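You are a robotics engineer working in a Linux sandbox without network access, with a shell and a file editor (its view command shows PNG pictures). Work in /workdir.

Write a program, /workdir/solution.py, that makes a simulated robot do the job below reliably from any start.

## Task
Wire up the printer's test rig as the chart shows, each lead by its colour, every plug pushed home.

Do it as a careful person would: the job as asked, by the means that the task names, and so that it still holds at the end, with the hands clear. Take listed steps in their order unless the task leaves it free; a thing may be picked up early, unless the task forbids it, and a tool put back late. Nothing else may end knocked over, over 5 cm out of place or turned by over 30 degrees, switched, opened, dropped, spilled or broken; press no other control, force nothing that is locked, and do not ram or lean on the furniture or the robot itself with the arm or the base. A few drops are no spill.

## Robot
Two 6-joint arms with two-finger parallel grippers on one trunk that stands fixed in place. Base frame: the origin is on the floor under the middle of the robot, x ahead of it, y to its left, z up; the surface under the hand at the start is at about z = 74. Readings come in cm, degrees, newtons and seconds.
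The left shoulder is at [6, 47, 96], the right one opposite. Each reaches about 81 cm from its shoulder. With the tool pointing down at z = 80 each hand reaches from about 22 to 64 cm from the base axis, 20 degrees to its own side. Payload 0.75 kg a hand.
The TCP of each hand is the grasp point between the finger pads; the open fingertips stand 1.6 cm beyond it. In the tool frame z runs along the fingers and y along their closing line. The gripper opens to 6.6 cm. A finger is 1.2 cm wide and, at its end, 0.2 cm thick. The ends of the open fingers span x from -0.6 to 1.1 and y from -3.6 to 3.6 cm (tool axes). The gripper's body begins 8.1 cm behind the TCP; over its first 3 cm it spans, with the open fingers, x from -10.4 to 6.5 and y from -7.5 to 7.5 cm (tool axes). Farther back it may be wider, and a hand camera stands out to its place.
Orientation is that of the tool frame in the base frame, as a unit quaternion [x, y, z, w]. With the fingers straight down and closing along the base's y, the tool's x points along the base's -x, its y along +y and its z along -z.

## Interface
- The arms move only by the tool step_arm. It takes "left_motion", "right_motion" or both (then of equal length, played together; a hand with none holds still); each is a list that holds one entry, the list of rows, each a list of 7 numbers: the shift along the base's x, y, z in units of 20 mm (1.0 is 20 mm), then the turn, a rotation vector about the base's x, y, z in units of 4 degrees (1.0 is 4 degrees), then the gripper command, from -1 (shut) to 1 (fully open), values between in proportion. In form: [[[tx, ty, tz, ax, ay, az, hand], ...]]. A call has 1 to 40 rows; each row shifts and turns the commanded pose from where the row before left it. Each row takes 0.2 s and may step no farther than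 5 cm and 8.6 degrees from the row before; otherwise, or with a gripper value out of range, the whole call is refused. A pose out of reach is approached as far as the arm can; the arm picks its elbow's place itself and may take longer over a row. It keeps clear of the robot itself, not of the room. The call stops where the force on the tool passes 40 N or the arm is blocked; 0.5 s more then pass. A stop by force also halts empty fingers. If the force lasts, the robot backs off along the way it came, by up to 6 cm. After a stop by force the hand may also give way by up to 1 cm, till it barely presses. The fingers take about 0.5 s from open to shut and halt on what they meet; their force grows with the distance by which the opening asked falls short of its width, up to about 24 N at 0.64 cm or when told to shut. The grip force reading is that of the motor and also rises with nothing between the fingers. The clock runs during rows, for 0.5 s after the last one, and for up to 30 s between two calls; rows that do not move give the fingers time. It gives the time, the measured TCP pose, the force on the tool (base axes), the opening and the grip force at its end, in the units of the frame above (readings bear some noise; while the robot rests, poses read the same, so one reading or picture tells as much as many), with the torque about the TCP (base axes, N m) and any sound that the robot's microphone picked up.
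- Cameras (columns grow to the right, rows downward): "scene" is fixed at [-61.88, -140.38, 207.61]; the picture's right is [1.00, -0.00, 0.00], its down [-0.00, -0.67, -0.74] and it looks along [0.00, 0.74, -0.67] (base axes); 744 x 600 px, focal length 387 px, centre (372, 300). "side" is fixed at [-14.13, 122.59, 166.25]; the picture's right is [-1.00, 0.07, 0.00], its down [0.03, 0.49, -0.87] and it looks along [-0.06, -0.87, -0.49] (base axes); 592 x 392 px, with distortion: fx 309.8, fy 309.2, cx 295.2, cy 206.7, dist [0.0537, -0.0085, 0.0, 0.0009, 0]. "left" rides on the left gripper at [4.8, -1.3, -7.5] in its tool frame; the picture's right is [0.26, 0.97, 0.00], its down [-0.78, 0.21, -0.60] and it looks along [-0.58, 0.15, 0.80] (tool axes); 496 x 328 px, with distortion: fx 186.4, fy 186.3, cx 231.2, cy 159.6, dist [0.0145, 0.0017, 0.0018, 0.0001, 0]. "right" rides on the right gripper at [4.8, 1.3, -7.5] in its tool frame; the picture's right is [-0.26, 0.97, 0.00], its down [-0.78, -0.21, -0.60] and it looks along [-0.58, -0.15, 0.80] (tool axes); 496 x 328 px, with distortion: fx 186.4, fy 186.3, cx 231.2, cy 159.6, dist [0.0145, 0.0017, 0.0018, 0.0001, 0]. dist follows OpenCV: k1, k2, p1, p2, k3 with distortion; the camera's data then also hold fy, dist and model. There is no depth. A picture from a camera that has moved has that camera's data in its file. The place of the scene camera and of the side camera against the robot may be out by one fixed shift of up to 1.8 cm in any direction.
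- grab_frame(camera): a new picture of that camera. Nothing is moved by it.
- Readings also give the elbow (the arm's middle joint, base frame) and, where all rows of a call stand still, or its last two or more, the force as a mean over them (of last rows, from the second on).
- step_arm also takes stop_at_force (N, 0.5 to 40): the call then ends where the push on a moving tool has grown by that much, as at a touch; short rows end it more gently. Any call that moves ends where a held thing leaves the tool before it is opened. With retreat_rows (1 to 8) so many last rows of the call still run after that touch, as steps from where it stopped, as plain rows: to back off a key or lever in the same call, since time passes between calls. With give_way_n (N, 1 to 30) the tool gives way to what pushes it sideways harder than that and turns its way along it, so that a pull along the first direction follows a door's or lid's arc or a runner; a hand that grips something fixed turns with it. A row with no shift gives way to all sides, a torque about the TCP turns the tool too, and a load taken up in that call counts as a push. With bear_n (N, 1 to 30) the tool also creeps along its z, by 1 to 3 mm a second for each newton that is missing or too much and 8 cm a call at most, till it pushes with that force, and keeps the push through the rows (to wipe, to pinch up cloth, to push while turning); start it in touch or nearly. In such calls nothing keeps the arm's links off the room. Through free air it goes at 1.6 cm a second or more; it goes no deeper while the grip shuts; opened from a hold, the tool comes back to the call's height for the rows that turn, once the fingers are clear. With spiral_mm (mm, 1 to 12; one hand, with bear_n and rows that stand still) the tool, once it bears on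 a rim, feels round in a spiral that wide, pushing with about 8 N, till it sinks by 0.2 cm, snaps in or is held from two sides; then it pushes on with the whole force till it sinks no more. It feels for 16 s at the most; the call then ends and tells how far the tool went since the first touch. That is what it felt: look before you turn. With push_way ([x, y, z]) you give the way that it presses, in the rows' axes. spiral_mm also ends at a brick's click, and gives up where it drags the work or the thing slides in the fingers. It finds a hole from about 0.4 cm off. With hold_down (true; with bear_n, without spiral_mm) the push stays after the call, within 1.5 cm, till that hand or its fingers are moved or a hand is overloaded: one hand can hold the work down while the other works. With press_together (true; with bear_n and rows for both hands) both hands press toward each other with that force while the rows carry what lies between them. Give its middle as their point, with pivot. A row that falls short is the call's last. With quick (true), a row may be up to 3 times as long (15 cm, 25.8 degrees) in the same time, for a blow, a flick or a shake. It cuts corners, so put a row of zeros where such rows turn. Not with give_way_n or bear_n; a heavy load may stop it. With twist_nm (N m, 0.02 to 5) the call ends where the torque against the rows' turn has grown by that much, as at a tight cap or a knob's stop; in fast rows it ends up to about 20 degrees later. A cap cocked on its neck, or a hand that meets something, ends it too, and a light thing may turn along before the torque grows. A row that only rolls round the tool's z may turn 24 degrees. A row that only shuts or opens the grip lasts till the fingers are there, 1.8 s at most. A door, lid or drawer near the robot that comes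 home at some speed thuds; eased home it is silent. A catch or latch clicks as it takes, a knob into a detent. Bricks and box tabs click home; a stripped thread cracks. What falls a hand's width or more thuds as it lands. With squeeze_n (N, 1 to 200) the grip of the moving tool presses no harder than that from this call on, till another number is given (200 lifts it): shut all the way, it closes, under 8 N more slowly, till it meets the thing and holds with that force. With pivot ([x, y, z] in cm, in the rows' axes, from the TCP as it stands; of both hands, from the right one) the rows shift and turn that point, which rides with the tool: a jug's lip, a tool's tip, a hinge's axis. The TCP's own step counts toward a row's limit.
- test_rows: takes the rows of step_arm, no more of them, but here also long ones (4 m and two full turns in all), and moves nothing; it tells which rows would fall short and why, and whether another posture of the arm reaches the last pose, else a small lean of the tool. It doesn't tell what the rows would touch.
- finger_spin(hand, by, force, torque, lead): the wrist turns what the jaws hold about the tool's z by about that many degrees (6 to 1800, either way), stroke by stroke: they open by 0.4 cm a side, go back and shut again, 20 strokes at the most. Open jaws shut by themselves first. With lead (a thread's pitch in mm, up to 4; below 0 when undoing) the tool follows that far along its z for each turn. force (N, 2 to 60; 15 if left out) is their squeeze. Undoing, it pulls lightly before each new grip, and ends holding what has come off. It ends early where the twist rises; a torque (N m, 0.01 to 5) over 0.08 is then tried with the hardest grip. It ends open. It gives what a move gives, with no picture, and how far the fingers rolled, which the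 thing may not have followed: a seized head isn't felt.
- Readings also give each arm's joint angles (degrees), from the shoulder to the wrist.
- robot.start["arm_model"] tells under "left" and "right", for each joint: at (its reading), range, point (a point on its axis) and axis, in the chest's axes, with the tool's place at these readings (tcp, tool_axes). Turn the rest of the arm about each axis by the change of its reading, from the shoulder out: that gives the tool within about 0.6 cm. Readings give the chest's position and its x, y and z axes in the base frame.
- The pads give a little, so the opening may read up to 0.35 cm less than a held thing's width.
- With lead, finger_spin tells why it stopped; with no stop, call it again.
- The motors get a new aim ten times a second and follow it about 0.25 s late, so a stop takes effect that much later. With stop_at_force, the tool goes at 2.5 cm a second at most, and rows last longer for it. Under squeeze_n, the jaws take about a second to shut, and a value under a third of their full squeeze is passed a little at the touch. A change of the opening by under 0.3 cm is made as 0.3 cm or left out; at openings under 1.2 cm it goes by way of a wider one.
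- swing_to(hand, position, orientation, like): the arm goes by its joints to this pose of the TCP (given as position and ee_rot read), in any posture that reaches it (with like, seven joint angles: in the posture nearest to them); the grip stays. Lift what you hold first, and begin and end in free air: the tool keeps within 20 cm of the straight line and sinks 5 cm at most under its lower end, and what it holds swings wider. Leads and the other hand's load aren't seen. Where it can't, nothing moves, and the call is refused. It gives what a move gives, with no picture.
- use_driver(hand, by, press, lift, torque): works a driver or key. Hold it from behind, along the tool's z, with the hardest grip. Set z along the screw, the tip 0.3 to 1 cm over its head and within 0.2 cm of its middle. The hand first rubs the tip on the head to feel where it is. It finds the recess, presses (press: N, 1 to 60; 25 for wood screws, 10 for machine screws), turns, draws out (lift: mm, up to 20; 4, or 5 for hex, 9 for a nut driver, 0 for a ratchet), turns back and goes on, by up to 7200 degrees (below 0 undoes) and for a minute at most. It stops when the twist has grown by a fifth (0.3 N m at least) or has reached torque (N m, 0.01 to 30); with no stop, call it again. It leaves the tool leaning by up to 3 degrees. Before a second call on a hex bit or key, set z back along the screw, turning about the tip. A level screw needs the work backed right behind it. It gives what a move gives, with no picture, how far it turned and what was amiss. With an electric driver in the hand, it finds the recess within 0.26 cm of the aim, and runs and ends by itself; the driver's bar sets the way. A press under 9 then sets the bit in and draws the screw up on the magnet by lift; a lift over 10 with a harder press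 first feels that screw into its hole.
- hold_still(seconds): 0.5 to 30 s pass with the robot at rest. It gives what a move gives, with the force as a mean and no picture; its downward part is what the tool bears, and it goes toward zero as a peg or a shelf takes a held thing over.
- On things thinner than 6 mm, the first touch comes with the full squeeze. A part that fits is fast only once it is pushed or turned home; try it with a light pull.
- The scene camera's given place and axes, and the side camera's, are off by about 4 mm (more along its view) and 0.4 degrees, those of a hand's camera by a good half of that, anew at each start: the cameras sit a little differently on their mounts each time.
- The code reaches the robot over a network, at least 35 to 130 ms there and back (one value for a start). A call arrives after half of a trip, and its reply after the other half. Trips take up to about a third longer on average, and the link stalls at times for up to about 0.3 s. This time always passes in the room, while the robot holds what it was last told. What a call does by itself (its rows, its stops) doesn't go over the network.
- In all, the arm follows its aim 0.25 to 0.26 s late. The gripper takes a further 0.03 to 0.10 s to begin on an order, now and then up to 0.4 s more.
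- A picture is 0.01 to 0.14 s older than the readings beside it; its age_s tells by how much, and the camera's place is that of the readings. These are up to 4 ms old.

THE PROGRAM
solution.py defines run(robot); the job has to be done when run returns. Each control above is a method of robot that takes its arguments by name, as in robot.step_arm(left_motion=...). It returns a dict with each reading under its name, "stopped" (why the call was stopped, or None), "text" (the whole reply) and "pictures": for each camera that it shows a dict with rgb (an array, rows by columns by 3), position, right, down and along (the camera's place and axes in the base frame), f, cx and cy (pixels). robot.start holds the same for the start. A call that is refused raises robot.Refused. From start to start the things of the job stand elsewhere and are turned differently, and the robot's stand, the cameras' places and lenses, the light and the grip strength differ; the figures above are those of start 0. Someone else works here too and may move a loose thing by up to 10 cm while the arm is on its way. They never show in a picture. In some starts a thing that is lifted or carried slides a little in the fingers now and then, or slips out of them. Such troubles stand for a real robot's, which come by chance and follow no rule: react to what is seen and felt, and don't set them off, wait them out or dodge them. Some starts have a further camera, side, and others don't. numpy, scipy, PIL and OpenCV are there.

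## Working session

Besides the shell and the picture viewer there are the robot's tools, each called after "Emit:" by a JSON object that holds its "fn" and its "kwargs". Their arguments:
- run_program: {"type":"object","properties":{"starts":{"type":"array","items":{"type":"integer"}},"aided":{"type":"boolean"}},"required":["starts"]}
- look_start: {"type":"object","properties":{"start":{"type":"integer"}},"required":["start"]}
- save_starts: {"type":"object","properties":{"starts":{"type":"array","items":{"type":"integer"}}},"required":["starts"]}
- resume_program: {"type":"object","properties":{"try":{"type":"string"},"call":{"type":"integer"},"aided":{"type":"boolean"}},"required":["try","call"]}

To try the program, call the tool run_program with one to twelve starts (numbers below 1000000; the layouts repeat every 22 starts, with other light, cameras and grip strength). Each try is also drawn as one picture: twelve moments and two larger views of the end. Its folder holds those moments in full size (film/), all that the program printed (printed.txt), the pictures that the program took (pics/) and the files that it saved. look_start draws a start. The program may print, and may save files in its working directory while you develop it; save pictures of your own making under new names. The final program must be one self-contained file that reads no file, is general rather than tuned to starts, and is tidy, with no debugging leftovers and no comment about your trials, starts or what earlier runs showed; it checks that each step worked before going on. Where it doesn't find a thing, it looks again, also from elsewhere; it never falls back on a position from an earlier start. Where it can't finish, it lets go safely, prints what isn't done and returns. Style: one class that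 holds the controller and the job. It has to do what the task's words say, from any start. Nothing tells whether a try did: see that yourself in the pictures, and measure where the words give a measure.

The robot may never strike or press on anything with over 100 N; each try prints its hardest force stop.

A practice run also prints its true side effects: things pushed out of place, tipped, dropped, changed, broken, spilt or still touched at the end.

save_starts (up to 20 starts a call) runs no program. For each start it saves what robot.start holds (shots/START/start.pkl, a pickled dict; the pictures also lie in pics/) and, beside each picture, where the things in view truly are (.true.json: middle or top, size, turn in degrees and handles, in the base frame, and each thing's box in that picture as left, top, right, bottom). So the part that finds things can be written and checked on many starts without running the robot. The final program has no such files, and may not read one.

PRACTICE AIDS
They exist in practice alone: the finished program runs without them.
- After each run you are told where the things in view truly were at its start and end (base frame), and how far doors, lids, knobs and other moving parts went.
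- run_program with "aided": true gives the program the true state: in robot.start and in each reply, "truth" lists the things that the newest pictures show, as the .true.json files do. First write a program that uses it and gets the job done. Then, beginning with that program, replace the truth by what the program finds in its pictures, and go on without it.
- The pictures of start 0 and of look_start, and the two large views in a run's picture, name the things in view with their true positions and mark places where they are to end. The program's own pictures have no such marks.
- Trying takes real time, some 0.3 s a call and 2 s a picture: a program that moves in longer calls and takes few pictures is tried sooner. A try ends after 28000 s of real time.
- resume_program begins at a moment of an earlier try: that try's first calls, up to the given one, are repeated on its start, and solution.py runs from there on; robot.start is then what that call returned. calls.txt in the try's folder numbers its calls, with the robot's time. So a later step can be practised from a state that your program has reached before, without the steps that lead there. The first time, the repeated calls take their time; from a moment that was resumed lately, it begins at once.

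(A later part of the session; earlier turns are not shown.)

```bash
cd /workdir; wc -l src/*.py; cat src/a_head.py src/e_plan.py
```

```text
   58 src/a_head.py
  178 src/b_geo.py
   93 src/c_rig.py
  143 src/d_plug.py
  131 src/e_plan.py
  228 src/f_cls.py
  437 src/g_job.py
 1268 total
"""Wire up the printer's test rig: every lead into the two sockets that the chart gives it.

Lengths are in cm and angles in radians unless a name says degrees. Poses are 4 x 4 matrices.
The rig frame has its origin on the bench under the middle of the controller's front, with x
into the rig, y to the left and z up. A plug's frame sits in the middle of its body, with x
toward its metal tip. A twist is a shift and a rotation vector, both in the parent's axes.
"""
from collections import Counter
from functools import cache, partial
from itertools import product
from types import SimpleNamespace

import cv2
import numpy as np
from scipy.spatial.transform import Rotation

DEG = np.pi / 180
SIDES = {'left': 1, 'right': -1}

# The rig: place along its front and shape of each socket, and the boxes on its plank.
SOCKETS = {
    '24 V SUPPLY': (28.0, 'round'), 'X MOTOR': (18.0, 'flat'), 'POWER': (8.5, 'round'),
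    'X': (5.1, 'flat'), 'Y': (1.7, 'flat'), 'E': (-1.7, 'flat'), 'HEAT': (-5.1, 'tall'),
    'FAN PORT': (-8.5, 'tall'), 'E MOTOR': (-16.0, 'flat'), 'HEATER': (-23.0, 'tall'),
    'FAN': (-30.0, 'tall')}
CHART = {
    'green': ('E', 'E MOTOR'), 'red': ('HEAT', 'HEATER'), 'yellow': ('FAN PORT', 'FAN'),
    'black': ('24 V SUPPLY', 'POWER'), 'blue': ('X MOTOR', 'X')}
ENDS = [(colour, socket) for colour, sockets in CHART.items() for socket in sockets]
HOLES = {'round': (0.66, 0.66), 'flat': (1.38, 0.62), 'tall': (1.35, 0.97)}
BOXES = [(0.0, 21.87, 5.74, 6.0), (28.0, 8.92, 5.74, 6.0)] + [
    (y, 4.9, 5.14, 2.2) for y in (18.0, -16.0, -23.0, -30.0)]  # middle, width, top, depth
PLANK_TOP, PLANK_END, SOCKET_HEIGHT = 1.3, 33.5, 3.4
HOME = -1.25  # x of a plug that is pushed home
SEARCH_ORIGIN = np.array([50.0, 0.0, 74.0])  # middle of the area searched for the rig

# The arms: the joints that exist, their stiffness (N m / rad), their dead band from friction,
# how far they sag for each cm of lever, and how far their readings may be out.
JOINTS = [0, 1, 3, 4, 5, 6]
STIFFNESS = np.array([58.0, 300.0, 260.0, 52.0, 118.0, 20.0])
DEAD_BAND = np.array([0.2, 0.72, 0.5, 0.15, 0.15, 0.2]) * DEG
SAG = np.array([0.0, 2.45, 0.9, 1.1, 2.7, 0.0]) * DEG / 100
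JOINT_ERROR = np.array([0.6, 0.4, 0.4, 1.8, 1.3, 2.4]) * DEG
SHOULDER_ERROR = np.r_[0.5, 0.3, 0.2, np.full(3, 0.25 * DEG)]
TOOL_ERROR = np.r_[0.1, 0.1, 0.2, np.full(3, 0.25 * DEG)]
WIND_UP = 6.4 * DEG  # a shoulder that is told to go much farther than this counts as blocked
DRIFT = np.r_[np.full(3, 0.06), np.full(3, 0.2 * DEG)]

OPEN, EMPTY = 6.6, 0.07  # the gripper's full opening, and the most that it reads when empty

# One finger as convex parts in the tool frame, with y counted outward from its pad.
FINGER = [
    [(0.78, 0.0, 1.64), (-0.2, 0.0, 1.64), (0.78, 0.21, 1.64), (-0.2, 0.21, 1.64),
     (1.83, 0.6, -3.6), (1.83, 2.48, -3.6), (-2.77, 0.72, -5.3), (-2.7, 2.6, -5.3)],
    [(x, y, z) for x, z in ((1.8, -3.8), (2.35, -4.3), (2.55, -4.9), (2.35, -5.6), (1.6, -5.9))
     for y in (0.65, 2.85)],
    [(x, y, z) for x, z in ((1.6, -5.7), (1.6, -7.6), (-2.6, -5.7), (-2.0, -8.0))
     for y in (0.78, 2.7)]]


# ---------------------------------------------------------------- poses and rules of the job

PITCHES = np.radians((25, 30, 20, 35, 40, 15))  # how far the hand tips forward, best first
STEEP = np.radians((3, -10))  # further pitches, of no use at a socket
HIGH, LOW = 5.6, 1.8  # heights for carrying a plug over the other leads and under them
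FREE = 0.15  # the most hindrance at which a plug is lifted
ROUNDS = 80
AIMS = [(0, -0.03), (0, -0.08), (0, -0.22), (0, 0.15), (0.2, -0.05), (-0.2, -0.05)]
WIGGLE = [(0, 0, -0.12), (0, 0.15, 0), (0, 0, 0.08), (0, -0.15, 0), (0, 0, -0.05)]
PLUG_CLOUD = np.array(list(product(np.linspace(-1.2, 2.2, 7), np.linspace(-0.75, 0.75, 4), [0.55])))
SEATED_CLOUD = np.r_[PLUG_CLOUD, BODY, SLEEVE]
CABLE_CLOUD = np.array([(-2.2 - x, x * y, -0.15 * x) for x in (1, 2) for y in (-0.4, 0, 0.4)])


def heading(frame):
    return np.arctan2(frame[1, 0], frame[0, 0])


def apart(first, second):
    return np.linalg.norm((first - second)[:3, 3])


def lying(position, yaw=0.0):
    return pose((*position[:2], 0.6), turn('Z', yaw))


def upright(plug):
    """The pose without its roll."""
    return pose(plug[:3, 3], turn('ZY', heading(plug), -np.arcsin(plug[2, 0])))


def gripped(plug):
    """A plug's pose in the tool frame once the closing fingers have squared and centred it."""
    return pose(plug[:3, 3] * (1, 0, 1), turn('Y', np.arctan2(-plug[2, 0], plug[0, 0])))


def at_socket(socket, depth=None):
    """A plug's pose with its tip that deep in a socket; pushed home if no depth is given."""
    y, shape = SOCKETS[socket]
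    return pose((HOME if depth is None else depth - TIPS[shape][:, 0].max(), y, SOCKET_HEIGHT))


def grip_pose(place, pitch, skew=0.0):
    """The tool with its fingertips low beside a plug or cable, but clear of the bench."""
    tool = hand_pose((0, 0, 0), pitch, skew)
    tips = apply(tool, FINGER[0][:2])
    tool = upright(place) @ moved(tool, (-0.1, 0, -0.48) - np.r_[tips.mean(0)[:2], tips[:, 2].min()])
    return moved(tool, (0, 0, max(0.05 - apply(tool, FINGER[0][:2])[:, 2].min(), 0)))


def raised(tool, distance):
    """The tool drawn back along the fingers' leading edge, where they sweep nothing."""
    return tool @ pose(distance * np.array([-0.34, 0, -0.94]))


def clearance(tool, gap, points):
    """How far points stay outside the wedge of the two fingers."""
    x, y, z = apply(inverse(tool), points).T
    up = 1.64 - z
    return np.max([-up, -0.2 - 0.37 * up - x, x - 0.78 - 0.25 * up,
                   np.abs(y) - gap / 2 - 0.21 - 0.435 * up], 0).min(initial=np.inf)


def cable_path(first, second):
    """Roughly where a lead's cable runs between its plugs."""
    share = np.linspace(0, 1, 30)[:, None]
    blend = np.hstack([count * share ** k * (1 - share) ** (3 - k)
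                       for k, count in enumerate((1, 3, 3, 1))])
    for handle in range(26, 0, -2):
        path = blend @ np.r_[apply(first, [(0, 0, 0), (-handle, 0, 0)]),
                             apply(second, [(-handle, 0, 0), (0, 0, 0)])]
        if np.linalg.norm(np.diff(path, axis=0), axis=1).sum() < LEAD_LENGTH:
            break
    return path


def burial(path, plug):
    """How much a cable along a path would be in the way of gripping a plug."""
    distance = np.linalg.norm(path[:, :2] - plug[:2, 3], axis=1).min()
    width = np.interp(plug[0, 3], (-12, -5, -3), (2.3, 2.8, 4.0))
    return np.exp(-(distance / width) ** 4) * np.interp(plug[0, 3], (-14, -6), (1.0, 2.5))


def crossing(plug, y, partner):
    """How nearly a plug that is taken to y would pass its partner and twist the lead."""
    side = 1 if plug.socket == CHART[plug.colour][0] else -1
    return np.interp((y - partner[1, 3]) * side, (0, 2.5, 5), (8, 3, 0))


def clutter(shows, plug, along, across):
    """The share of a patch of bench, given in a plug's frame, that a map shows as taken."""
    patch = np.dstack(np.meshgrid(np.linspace(*along, 14), np.linspace(*across, 14), 0))
    return (sample(shows, (apply(plug, patch) - MAP[0, 0])[..., 1::-1] / CELL) > 0).mean()


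def swept(shows, start, end):
    """The share of taken bench on the straight way of the fingertips between two tool poses."""
    start, end = apply(start, (0.3, 0, 1)), apply(end, (0.3, 0, 1))
    way = (end - start)[:2]
    return clutter(shows, lying(start, np.arctan2(way[1], way[0])), (0, np.hypot(*way) + 1), (-1, 1))


def handles(plug, shows):
    """Where a plug can be gripped, by the length from its middle: body, sleeve and cable."""
    places = {0: plug, 2: plug @ pose((-2.0, 0, 0))}
    place = moved(lying(apply(plug, (-2.4, 0, 0)), heading(plug)), (0, 0, -0.1))
    for length in range(3, 12):
        rays = {bend: place @ pose((0, 0, 0), turn('Z', bend)) for bend in np.arange(-0.5, 0.51, 0.1)}
        scores = {bend: clutter(shows, ray, (-2.2, -0.5), (-0.15, 0.15)) - 0.4 * abs(bend)
                  for bend, ray in rays.items()}
        if max(scores.values()) < 0.15:
            break
        place = places[length] = rays[max(scores, key=scores.get)] @ pose((-1.0, 0, 0))
    return places


def in_socket(plug):
    return apart(plug.pose, at_socket(plug.socket)) < 1.5


def cheapest(options, extra, complaint):
    """The best of some (cost, option) pairs; the slow extra cost is asked only where it counts."""
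    best, choice = np.inf, None
    for cost, option in sorted(options, key=lambda entry: entry[0]):
        if cost < best and (total := cost + extra(option)) < best:
            best, choice = total, option
    if choice is None:
        raise RuntimeError(complaint)
    return choice
```

```bash
cd /workdir; cat src/g_job.py
```

```text
    # ------------------------------------------------------------ taking stock

    def free_sockets(self, colour):
        return [socket for socket in CHART[colour] if socket not in self.seated]

    def finished_leads(self):
        return [colour for colour in CHART if not self.free_sockets(colour)]

    def survey(self, wide=False):
        """Look over the bench: where the loose plugs and cables lie, and which sockets are full."""
        sweeps, views = [(-17, (6, 18.5, 31))], []
        if wide:
            sweeps += [(-24, (40, 25, 10)), (-12, (12, 25, 38))]
        for x, ys in sweeps:
            for pair in zip(ys, ys[::-1]):
                self.move({hand: [self.station(hand, x, y, 15, 5)] for hand, y in zip(SIDES, pair)})
                views += [self.look(hand) for hand in SIDES]
        found = self.check_sockets(views)
        self.maps = {colour: np.zeros(MAP.shape[:2], np.float32) for colour in CHART}
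        for width in (np.inf, 20, 13, 6.5):
            for view in views:
                self.update_maps(view, np.abs(MAP[..., 1] - view.eye[1]) < width)
        for view in views:
            maps = colour_maps(view)
            for colour in filter(self.free_sockets, CHART):
                found += find_plugs(view, colour, maps)
        # Beyond the rig's ends lie other small parts, so only a clear sighting counts there.
        found = [plug for plug in found if plug.score > (0.45 if abs(plug.pose[1, 3]) < 35 else 0.68)]
        self.plugs = []
        for colour in CHART:
            self.assign_sockets([plug for plug in found if plug.colour == colour],
                                self.free_sockets(colour))

    def update_maps(self, view, area):
        """Take over what a view shows of an area of the bench."""
        view.maps = view.maps or colour_maps(view, self.finished_leads())
        for colour, shows in view.maps.items():
            np.copyto(self.maps[colour], shows, where=area & (shows != 0))

    def check_sockets(self, views):
        """Strike off the sockets whose plugs are not home, and return those that need a push."""
        found = []
        for colour, socket in ENDS:
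            home = at_socket(socket)
            nearest = sorted(views, key=lambda view: abs(view.eye[1] - home[1, 3]))[:2]
            fit = max((fit_plug(view, colour, moved(home, (-out, 0, 0)), SEATED, (3, 2, 2))
                       for view in nearest for out in (0, 0.6)), key=lambda fit: fit.count)
            there = fit.share > 0.7 and fit.count > 14
            if fit.share < 0.33 or (there and HOME - fit.pose[0, 3] > 0.35):
                self.seated.discard(socket)
            if there and socket not in self.seated:
                found.append(SimpleNamespace(colour=colour, pose=fit.pose, score=1.0))
        return found

    def assign_sockets(self, found, sockets):
        """Keep the best sightings of one lead's plugs; the left plug gets the left socket."""
        plugs = []
        for plug in sorted(found, key=lambda plug: -plug.score):
            taken = [other.pose for other in plugs] + [at_socket(name) for name in self.seated]
            if len(plugs) < len(sockets) and all(apart(plug.pose, other) > 1.5 for other in taken):
                plugs.append(plug)
        left = sum(plug.pose[:3, 1] for plug in plugs)
        for plug, socket in zip(sorted(plugs, key=lambda plug: -plug.pose[:3, 3] @ left), sockets):
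            plug.socket = socket
            self.plugs.append(plug)

    def hindrance(self, colour, place, length=0):
        """How much lies on a place to grip or where the fingers must go; 0 if it is free."""
        own, others = self.maps[colour], foreign(self.maps, colour)
        result = 3 * clutter(others, place, (-1.2, 1.4), (-1.4, 1.4))
        beside = np.array([0.7 if length else 1.3, 1.6])
        result += (1.5 if length else 0.3) * sum(
            clutter(own, place, (-0.8, 0.5), beside * side) for side in (1, -1))
        if length == 0 and colour != 'black':  # a black cable may only show as a gap in the plug
            result += 1.5 * clutter(-own, place, (-0.8, 0.8), (-0.5, 0.5))
        return result

    # ------------------------------------------------------------ planning

    def other_end(self, plug, loose):
        """The pose of the lead's other plug: where it lies if it is loose, else in its socket."""
        socket, = set(CHART[plug.colour]) - {plug.socket}
        return next((other.pose for other in loose if other.socket == socket), at_socket(socket))

    def choose_plug(self):
        """The plug to handle next, and the run of a cable for which it must make way, if any.

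        The order is the one in which the cables come to lie least on plugs that are still
        loose, and in which no lead waits long with one end in.
        """
        plugs = {plug.socket: plug for plug in self.plugs}

        @cache
        def outcome(socket, partner_loose):
            partner = self.other_end(plugs[socket], self.plugs if partner_loose else [])
            path = cable_path(at_socket(socket), partner)
            buried = {name: burial(path[:10] if other.pose is partner else path, other.pose)
                      for name, other in plugs.items() if name != socket}
            return path, buried, crossing(plugs[socket], SOCKETS[socket][0], partner)

        @cache
        def cost(socket, loose):
            _, buried, twist = outcome(socket, loose >= set(CHART[plugs[socket].colour]))
            rest = loose - {socket}
            waiting = sum(len(rest & set(ends)) == 1 for colour, ends in CHART.items()
                          if colour != plugs[socket].colour)
            return twist + 0.7 * waiting + sum(min(buried[name], 1.2) for name in rest) + 0.9 * min(
                (cost(name, rest) for name in rest), default=0)

        def first_cost(plug):
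            return (cost(plug.socket, frozenset(plugs)) + min(3 * self.hindrance(plug.colour, plug.pose), 1.0)
                    + 0.7 * self.failures[plug.socket] + 0.1 * list(CHART).index(plug.colour)
                    + 3 * len(set(self.free_sockets(plug.colour)) - set(plugs))
                    + 4 * max(0.7 - plug.score, 0) - np.interp(plug.pose[0, 3], (-7, -3), (0, 0.5))
                    - 0.6 * (plug.colour == self.last_colour) - 9 * in_socket(plug))

        plug = min(self.plugs, key=first_cost)
        self.last_colour = plug.colour
        path, buried, _ = outcome(plug.socket, True)
        for name in sorted(buried, key=buried.get, reverse=True):
            if buried[name] > 1.0 and self.shifts[name] + self.failures[name] < 3:
                return plugs[name], path
        return plug, None

    def ways_in(self, socket):
        """The hands and pitches with which a socket can be served, and their leeway."""
        poses = at_socket(socket), moved(at_socket(socket, -3), (0, 0, HIGH - SOCKET_HEIGHT))
        ways = {(hand, pitch): self.leeway(hand, *(grip_pose(plug, pitch) for plug in poses))
                for hand, pitch in product(SIDES, PITCHES)}
        enough = min(3.0, max(ways.values()) - 0.5)
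        return {way: spare for way, spare in ways.items() if spare > max(enough, 0)}

    def choose_grip(self, plug, ways, hands=SIDES):
        """The best way to take hold of a plug; after failures, other ways get their turn."""
        seated = [at_socket(socket) for socket in self.seated]
        hard = np.vstack([RIG_EDGES[:, :3]] + [apply(other, SEATED_CLOUD) for other in seated])
        soft = np.vstack([hard] + [apply(other, CABLE_CLOUD) for other in seated]
                         + [apply(other.pose, PLUG_CLOUD) for other in self.plugs if other is not plug])
        loops = np.any([self.maps[colour] > 0.5 for colour in self.finished_leads()], 0)
        loops = np.dstack([MAP[..., :2], HANGING])[loops & (MAP[..., 0] < -3)][::5]
        options = []
        places = {0: plug.pose} if in_socket(plug) else handles(plug.pose, self.maps[plug.colour])
        for length, place in places.items():
            hindrance = 0 if in_socket(plug) else self.hindrance(plug.colour, place, length)
            free = length == 0 and hindrance < FREE * (1 + self.shifts[plug.socket] // 3)
            for hand, (rank, pitch), skew in product(hands, enumerate((*PITCHES, *STEEP)), (0, 0.3, -0.3)):
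                grip = SimpleNamespace(
                    hand=hand, pitch=pitch, skew=skew, length=length, gap=2.0 if length else 2.4,
                    tool=grip_pose(place, pitch, skew), free=free, direct=free and (hand, pitch) in ways)
                cost = (0.05 * rank + 4 * abs(skew) + 0.15 * length + 5 * hindrance - 2 * grip.direct
                        + 5 * max(0.1 - clearance(grip.tool, grip.gap, soft), 0)
                        + 2 * max(-clearance(grip.tool, grip.gap, loops), 0)
                        - 0.02 * ways.get((hand, pitch), 0)
                        + min(self.failures[plug.socket], 3) * self.random.random())
                if clearance(grip.tool, grip.gap, hard) > 0.2:
                    options.append((cost, grip))

        def strain(grip):
            spare = self.leeway(grip.hand, grip.tool, raised(grip.tool, 7.5))
            return np.inf if spare < 0 else 0.03 * (10 - spare)

        return cheapest(options, strain, f'the {plug.colour} plug cannot be got at')

    def choose_spot(self, plug, grip, ways, avoid):
        """A clear place to lay the held plug, if possible one from which it can be plugged in."""
        partner, others = self.other_end(plug, self.plugs), foreign(self.maps, plug.colour)
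        rivals = [other.pose for other in self.plugs if other.colour != plug.colour]
        to_tool, options = inverse(self.arms[grip.hand].held), []
        # The lead's leg swings about the bend in its middle.
        bend = apply(plug.pose if plug.pose[0, 0] > -0.3 else partner, (-17, 0, 0))
        for x, y in product(np.arange(-17, -5, 1.5), plug.pose[1, 3] + np.arange(-21, 22, 1.5)):
            leg = np.array([x, y]) - bend[:2]
            spot = lying((x, y), np.clip(0.75 * np.arctan2(leg[1], leg[0]), -0.8, 0.8))
            way = max(apart(spot, plug.pose), apart(spot @ to_tool, grip.tool))
            cost = (25 * clutter(others, spot, (-2.5, 2.5), (-2.2, 2.2))
                    + 3 * clutter(self.maps[plug.colour], spot, (-2.5, 2.5), (-2, 2))
                    + (0.06 if grip.free else 0.6) * way + 0.25 * max(17 - np.hypot(*leg), 0)
                    + crossing(plug, y, partner) / 2 + 0.3 * max(apart(spot, partner) - 28, 0)
                    + self.shifts[plug.socket] * 0.5 * self.random.random())
            path = cable_path(spot, partner)
            cost += sum(burial(path, rival) / 2 + 3 * (apart(spot, rival) < 4) for rival in rivals)
            if not grip.free:
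                cost += 40 * swept(others, grip.tool, spot @ to_tool)
            if avoid is not None:
                cost += 4 * burial(avoid, spot)
            if apart(spot, plug.pose) > 2.8 and abs(y) < 34.5 and apart(spot, partner) > 3.5:
                options.append((cost, spot))

        def strain(spot):
            if self.leeway(grip.hand, spot @ to_tool) < 0:
                return np.inf
            side = np.sign(spot[1, 3] - plug.pose[1, 3])
            for penalty, spring in ((8, 0.0), (3, 0.5), (1, 1.0)) if grip.free else ():
                rest = moved(spot, spring * np.array([1.0, -3 * side, 0, 0, 0, 0.5 * side]))
                if all(self.leeway(hand, grip_pose(rest, pitch)) < 0.5 for hand, pitch in ways):
                    return penalty
            return 0

        return cheapest(options, strain, f'there is no place to lay the {plug.colour} plug')

    # ------------------------------------------------------------ handling plugs

    def hover(self, hand, tool):
        """Take a picture from just above a grip, with the other hand out of the way."""
        other, = set(SIDES) - {hand}
        self.arms[hand].gap = 3.6
        self.move({other: [self.station(other, -17, 33, 15, 5)],
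                   hand: [raised(tool, 7.5), raised(tool, 5.5)]})
        return self.look(hand)

    def inspect(self, plug, grip):
        """Measure a plug's pose from close by, and map anew what lies around it."""
        view = self.hover(grip.hand, grip.tool)
        self.update_maps(view, np.linalg.norm(MAP - plug.pose[:3, 3], axis=2) < 6)
        guesses = [plug.pose] + [
            seen.pose for seen in find_plugs(view, plug.colour, colour_maps(view))
            if apart(seen.pose, plug.pose) < 1.4 and seen.score > 0.5]
        fit = max((fit_either(view, plug.colour, guess, RESTING, TILTED) for guess in guesses),
                  key=lambda fit: fit.count)
        if fit.share > 0.45 and fit.count > 15:
            plug.pose, plug.spread = fit.pose, fit.spread
        elif grip.length or (self.failures[plug.socket] and clutter(
                self.maps[plug.colour], plug.pose, (-3.0, 1.2), (-0.5, 0.5)) > 0.15):
            plug.spread = RESTING
        else:
            raise RuntimeError(f'the {plug.colour} plug is not where it was seen')

    def pick_up(self, plug, grip):
        """Close the fingers on a plug after a last look at it, and return the width held."""
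        hand, arm = grip.hand, self.arms[grip.hand]
        arm.gap = 3.0
        self.move({hand: [raised(grip.tool, 5.5), raised(grip.tool, 2.4)]}, 1.5)
        fit = fit_plug(self.look(hand), plug.colour, plug.pose, plug.spread + np.diag(DRIFT ** 2))
        if fit.share > 0.6 and not grip.length:
            plug.pose, grip.tool = fit.pose, grip_pose(fit.pose, grip.pitch, grip.skew)
        arm.gap = grip.gap
        self.settle(hand, raised(grip.tool, 1.5), (0.25, 0.2, 0.3))
        self.settle(hand, grip.tool, (0.2, 0.2, 0.12), 2)
        held = inverse(self.tool(hand)) @ plug.pose
        width = self.set_gap(hand, 0.0)
        if width < (EMPTY if grip.length else 0.9):
            raise RuntimeError(f'the fingers missed the {plug.colour} plug')
        arm.held = arm.taken = held if grip.length else gripped(held)
        if grip.free and not in_socket(plug):  # draw the tip out from under what lies on it
            covered = clutter(foreign(self.maps, plug.colour), plug.pose, (1.2, 3.0), (-1, 1)) > 0.05
            self.lead(hand, [plug.pose @ pose((-2.2 if covered else -0.7, 0, 0.3))])
        return width

    def lead(self, hand, poses):
        """Take the held plug through some poses, and yield if its lead pulls back."""
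        tools = [frame @ inverse(self.arms[hand].held) for frame in poses]
        self.move({hand: tools}, 2.0)
        if self.reading[hand + '_finger_gap'] < EMPTY:
            raise RuntimeError('a plug has slipped from the fingers')
        lag = (self.tool(hand) - tools[-1])[:2, 3]
        if np.hypot(*lag) > 1.15:
            self.move({hand: [moved(self.tool(hand), (*lag / np.hypot(*lag), 0))]}, 2.0)
            raise RuntimeError('a lead is caught')

    def carry(self, hand, goal, height):
        """Draw the held plug back from the rig, take it across at a height and on to a pose."""
        start = self.tool(hand) @ self.arms[hand].held
        start = moved(start, (min(-5 - start[0, 3], 0), 0, 0.3))
        first, last = (moved(frame, (0, 0, height - frame[2, 3])) for frame in (start, goal))
        count = 1 + int(apart(first, last) / 6)
        legs = [[start, first]] + [[moved(first, twist_to(last, first) * (leg + 1) / count)]
                                   for leg in range(count)]
        legs[-1].append(goal)
        for leg in legs:
            self.lead(hand, leg)

    def check_held(self, hand, colour):
        """Measure anew how the plug sits in the fingers, in which it may have slid."""
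        arm, view = self.arms[hand], self.look(hand)
        parts = fingers(view.gap)
        if colour != 'black':  # only the finger on the camera's side hides a bright plug
            parts = [part for part in parts if part[0, 1] * arm.camera[1, 3] > 0]
        view.hidden = cover(view.picture, inverse(arm.camera), parts, 2)
        fit = fit_either(view, colour, view.tool @ arm.taken, HELD, SLIPPED)
        if fit.share > 0.5:
            arm.held = inverse(view.tool) @ fit.pose
        if fit.share <= 0.5 or fit.twist[2] < -0.4 or abs(fit.twist[4]) > 14 * DEG:
            raise RuntimeError(f'the {colour} plug does not sit right in the fingers')

    def plug_in(self, hand, plug):
        """Line the held plug up in ever smaller steps and push it home."""
        arm = self.arms[hand]
        mouth = at_socket(plug.socket, 0)
        if not in_socket(plug):
            self.carry(hand, moved(mouth, (-2.6, 0, 0)), HIGH)
        elif self.push_home(hand, mouth):
            return
        for attempt, offset in enumerate(AIMS):
            aim = moved(mouth, (0, *offset))
            for gap in (1.7, 1.1, 0.65, 0.3):
                self.move({hand: [moved(aim, (-gap, 0, 0)) @ inverse(arm.held)]}, 1.0)
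                if gap > 1.0:
                    self.check_held(hand, plug.colour)
            lined_up = np.abs(self.tip(hand, aim)[1:]).max() < 0.15 + 0.05 * attempt
            if lined_up and self.push_home(hand, aim):
                return
        raise RuntimeError(f'the {plug.colour} plug does not go into {plug.socket}')

    def tip(self, hand, mouth):
        """Where the held plug's tip is, counted from where it would enter the socket."""
        return ((self.tool(hand) @ self.arms[hand].held - mouth) @ (2.2, 0, 0, 1))[:3]

    def slide(self, hand, mouth, newtons, wiggle=()):
        """Push or pull the held plug along a socket, giving way to it. Return if it clicked."""
        tip = self.tip(hand, mouth)
        depth = min(max(tip[0], 0) + 0.3 * np.sign(newtons), HOME - mouth[0, 3] + 0.05)
        goal = moved(mouth, (depth, *tip[1:] * (tip[0] > 0)))
        self.move({hand: [moved(goal, shift) @ inverse(self.arms[hand].held)
                          for shift in ((0, 0, 0), *wiggle)]}, 0.5, newtons)
        return 'snap' in str(self.reading.get('heard'))

    def push_home(self, hand, mouth):
        """Push ever harder until the plug clicks home, or draw it out again. Return which."""
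        for newtons in (1, 5, 9, 13, 17, 21, 25):
            if self.slide(hand, mouth, newtons, WIGGLE if newtons > 15 else ()):
                self.slide(hand, mouth, max(newtons + 3, 15))
                self.slide(hand, mouth, 0)
                return True
            if newtons > 5 and self.tip(hand, mouth)[0] < 0.14 + 0.008 * newtons:
                break
        for newtons in (0, -2, -4, -6):
            self.slide(hand, mouth, newtons, WIGGLE if newtons < -3 else ())
            if self.tip(hand, mouth)[0] < 0.3:
                self.move({hand: [moved(mouth, (-2.4, 0, 0)) @ inverse(self.arms[hand].held)]}, 1.0, 0.0)
                return False
        self.slide(hand, mouth, 17, WIGGLE)  # it holds, so it had clicked in before
        self.slide(hand, mouth, 0)
        return True

    def lay_down(self, hand, spot, height):
        self.carry(hand, moved(spot, (0, 0, 0.8)), height)
        self.move({hand: [moved(spot, (0, 0, 0.1)) @ inverse(self.arms[hand].held)]}, 1.0)

    def roll_over(self, hand, plug):
        """Lean a plug that stands on its narrow side so far that it settles flat."""
        away = np.sign((plug.pose - self.other_end(plug, self.plugs))[:3, 3] @ plug.pose[:3, 1])
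        for side in (away, -away)[::-1 if self.failures[plug.socket] % 2 else 1]:
            spot = lying(plug.pose[:3, 3], np.clip(heading(plug.pose), -0.3, 0.3))
            tools = [spot @ pose((-1, 2 * away, z), turn('X', -side * roll)) @ inverse(self.arms[hand].held)
                     for z, roll in ((2.0, 0), (2.0, 48 * DEG), (1.6, 48 * DEG))]
            if self.leeway(hand, *tools) >= 0:
                self.move({hand: tools}, 1.0)
                return
        raise RuntimeError(f'the {plug.colour} plug lies on its side')

    def let_go(self, hand):
        """Open just enough, draw the fingers up, and open them wide when they are clear."""
        arm = self.arms[hand]
        if arm.gap < 2.4:
            self.set_gap(hand, 2.4)
        arm.held, tool = None, self.tool(hand)
        tool = raised(tool, np.clip(6.5 - tool[2, 3], 0, 5))
        self.move({hand: [tool]}, 1.5, 0.0)
        arm.gap = OPEN
        self.move({hand: [moved(tool, (-1, 0, max(12 - tool[2, 3], 0)))]}, 1.5, 0.0)

    # ------------------------------------------------------------ the job

    def take_step(self, plug, avoid):
        """Plug one plug in, or else lay it where it is free and within the right hand's reach."""
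        ways = self.ways_in(plug.socket)
        grip = self.choose_grip(plug, ways)
        hand = grip.hand
        try:
            self.inspect(plug, grip)
            grip = self.choose_grip(plug, ways, [hand])
            width = self.pick_up(plug, grip)
            grip.free &= width < 1.68
            try:
                if grip.free and width < 1.33:
                    self.roll_over(hand, plug)
                    return
                if grip.free and grip.direct and avoid is None:
                    self.plug_in(hand, plug)
                    self.seated.add(plug.socket)
                    return
            except RuntimeError as trouble:
                self.note(plug, trouble)
            self.shifts[plug.socket] += 1
            if self.reading[hand + '_finger_gap'] > EMPTY:
                self.lay_down(hand, self.choose_spot(plug, grip, ways, avoid), HIGH if grip.free else LOW)
        finally:
            self.let_go(hand)

    def find_proud_plugs(self):
        """Look closely at each plug in its socket, and list those that stand out of it."""
        for colour, socket in sorted(ENDS, key=lambda end: SOCKETS[end[1]][0]):
            ways, home = self.ways_in(socket), at_socket(socket)
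            hand, pitch = max(ways, key=ways.get)
            fit = fit_plug(self.hover(hand, raised(grip_pose(home, pitch), 1.5)), colour, home, SEATED)
            if HOME - fit.pose[0, 3] > 0.12 + 0.05 * min(self.pushes[socket], 2):
                self.pushes[socket] += 1
                self.seated.remove(socket)
                self.plugs.append(
                    SimpleNamespace(colour=colour, socket=socket, pose=fit.pose, score=1.0))
                return

    def note(self, plug, trouble):
        self.failures[plug.socket] += 1
        print(f'Setback: {trouble}.')

    def wire_up(self):
        """Take stock and handle one plug, again and again until all are seen to be home."""
        self.calibrate_cameras()
        self.find_rig()
        for _ in range(ROUNDS):
            self.survey()
            if len(self.plugs) + len(self.seated) < len(ENDS) and all(
                    self.failures[plug.socket] > 1 for plug in self.plugs):
                self.survey(wide=True)
            elif not self.plugs:
                self.find_proud_plugs()
            if not self.plugs:
                break
            plug, avoid = self.choose_plug()
            try:
                self.take_step(plug, avoid)
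            except RuntimeError as trouble:
                self.note(plug, trouble)
        else:
            self.survey()
        self.move({hand: [self.station(hand, -17, 25, 18, 5)] for hand in SIDES})

    def run(self):
        try:
            self.wire_up()
        except (RuntimeError, self.robot.Refused) as trouble:
            print(f'Stopped: {trouble}.')
        for colour in CHART:
            for socket in self.free_sockets(colour):
                print(f'Not done: the {colour} lead is not plugged into {socket}.')
```

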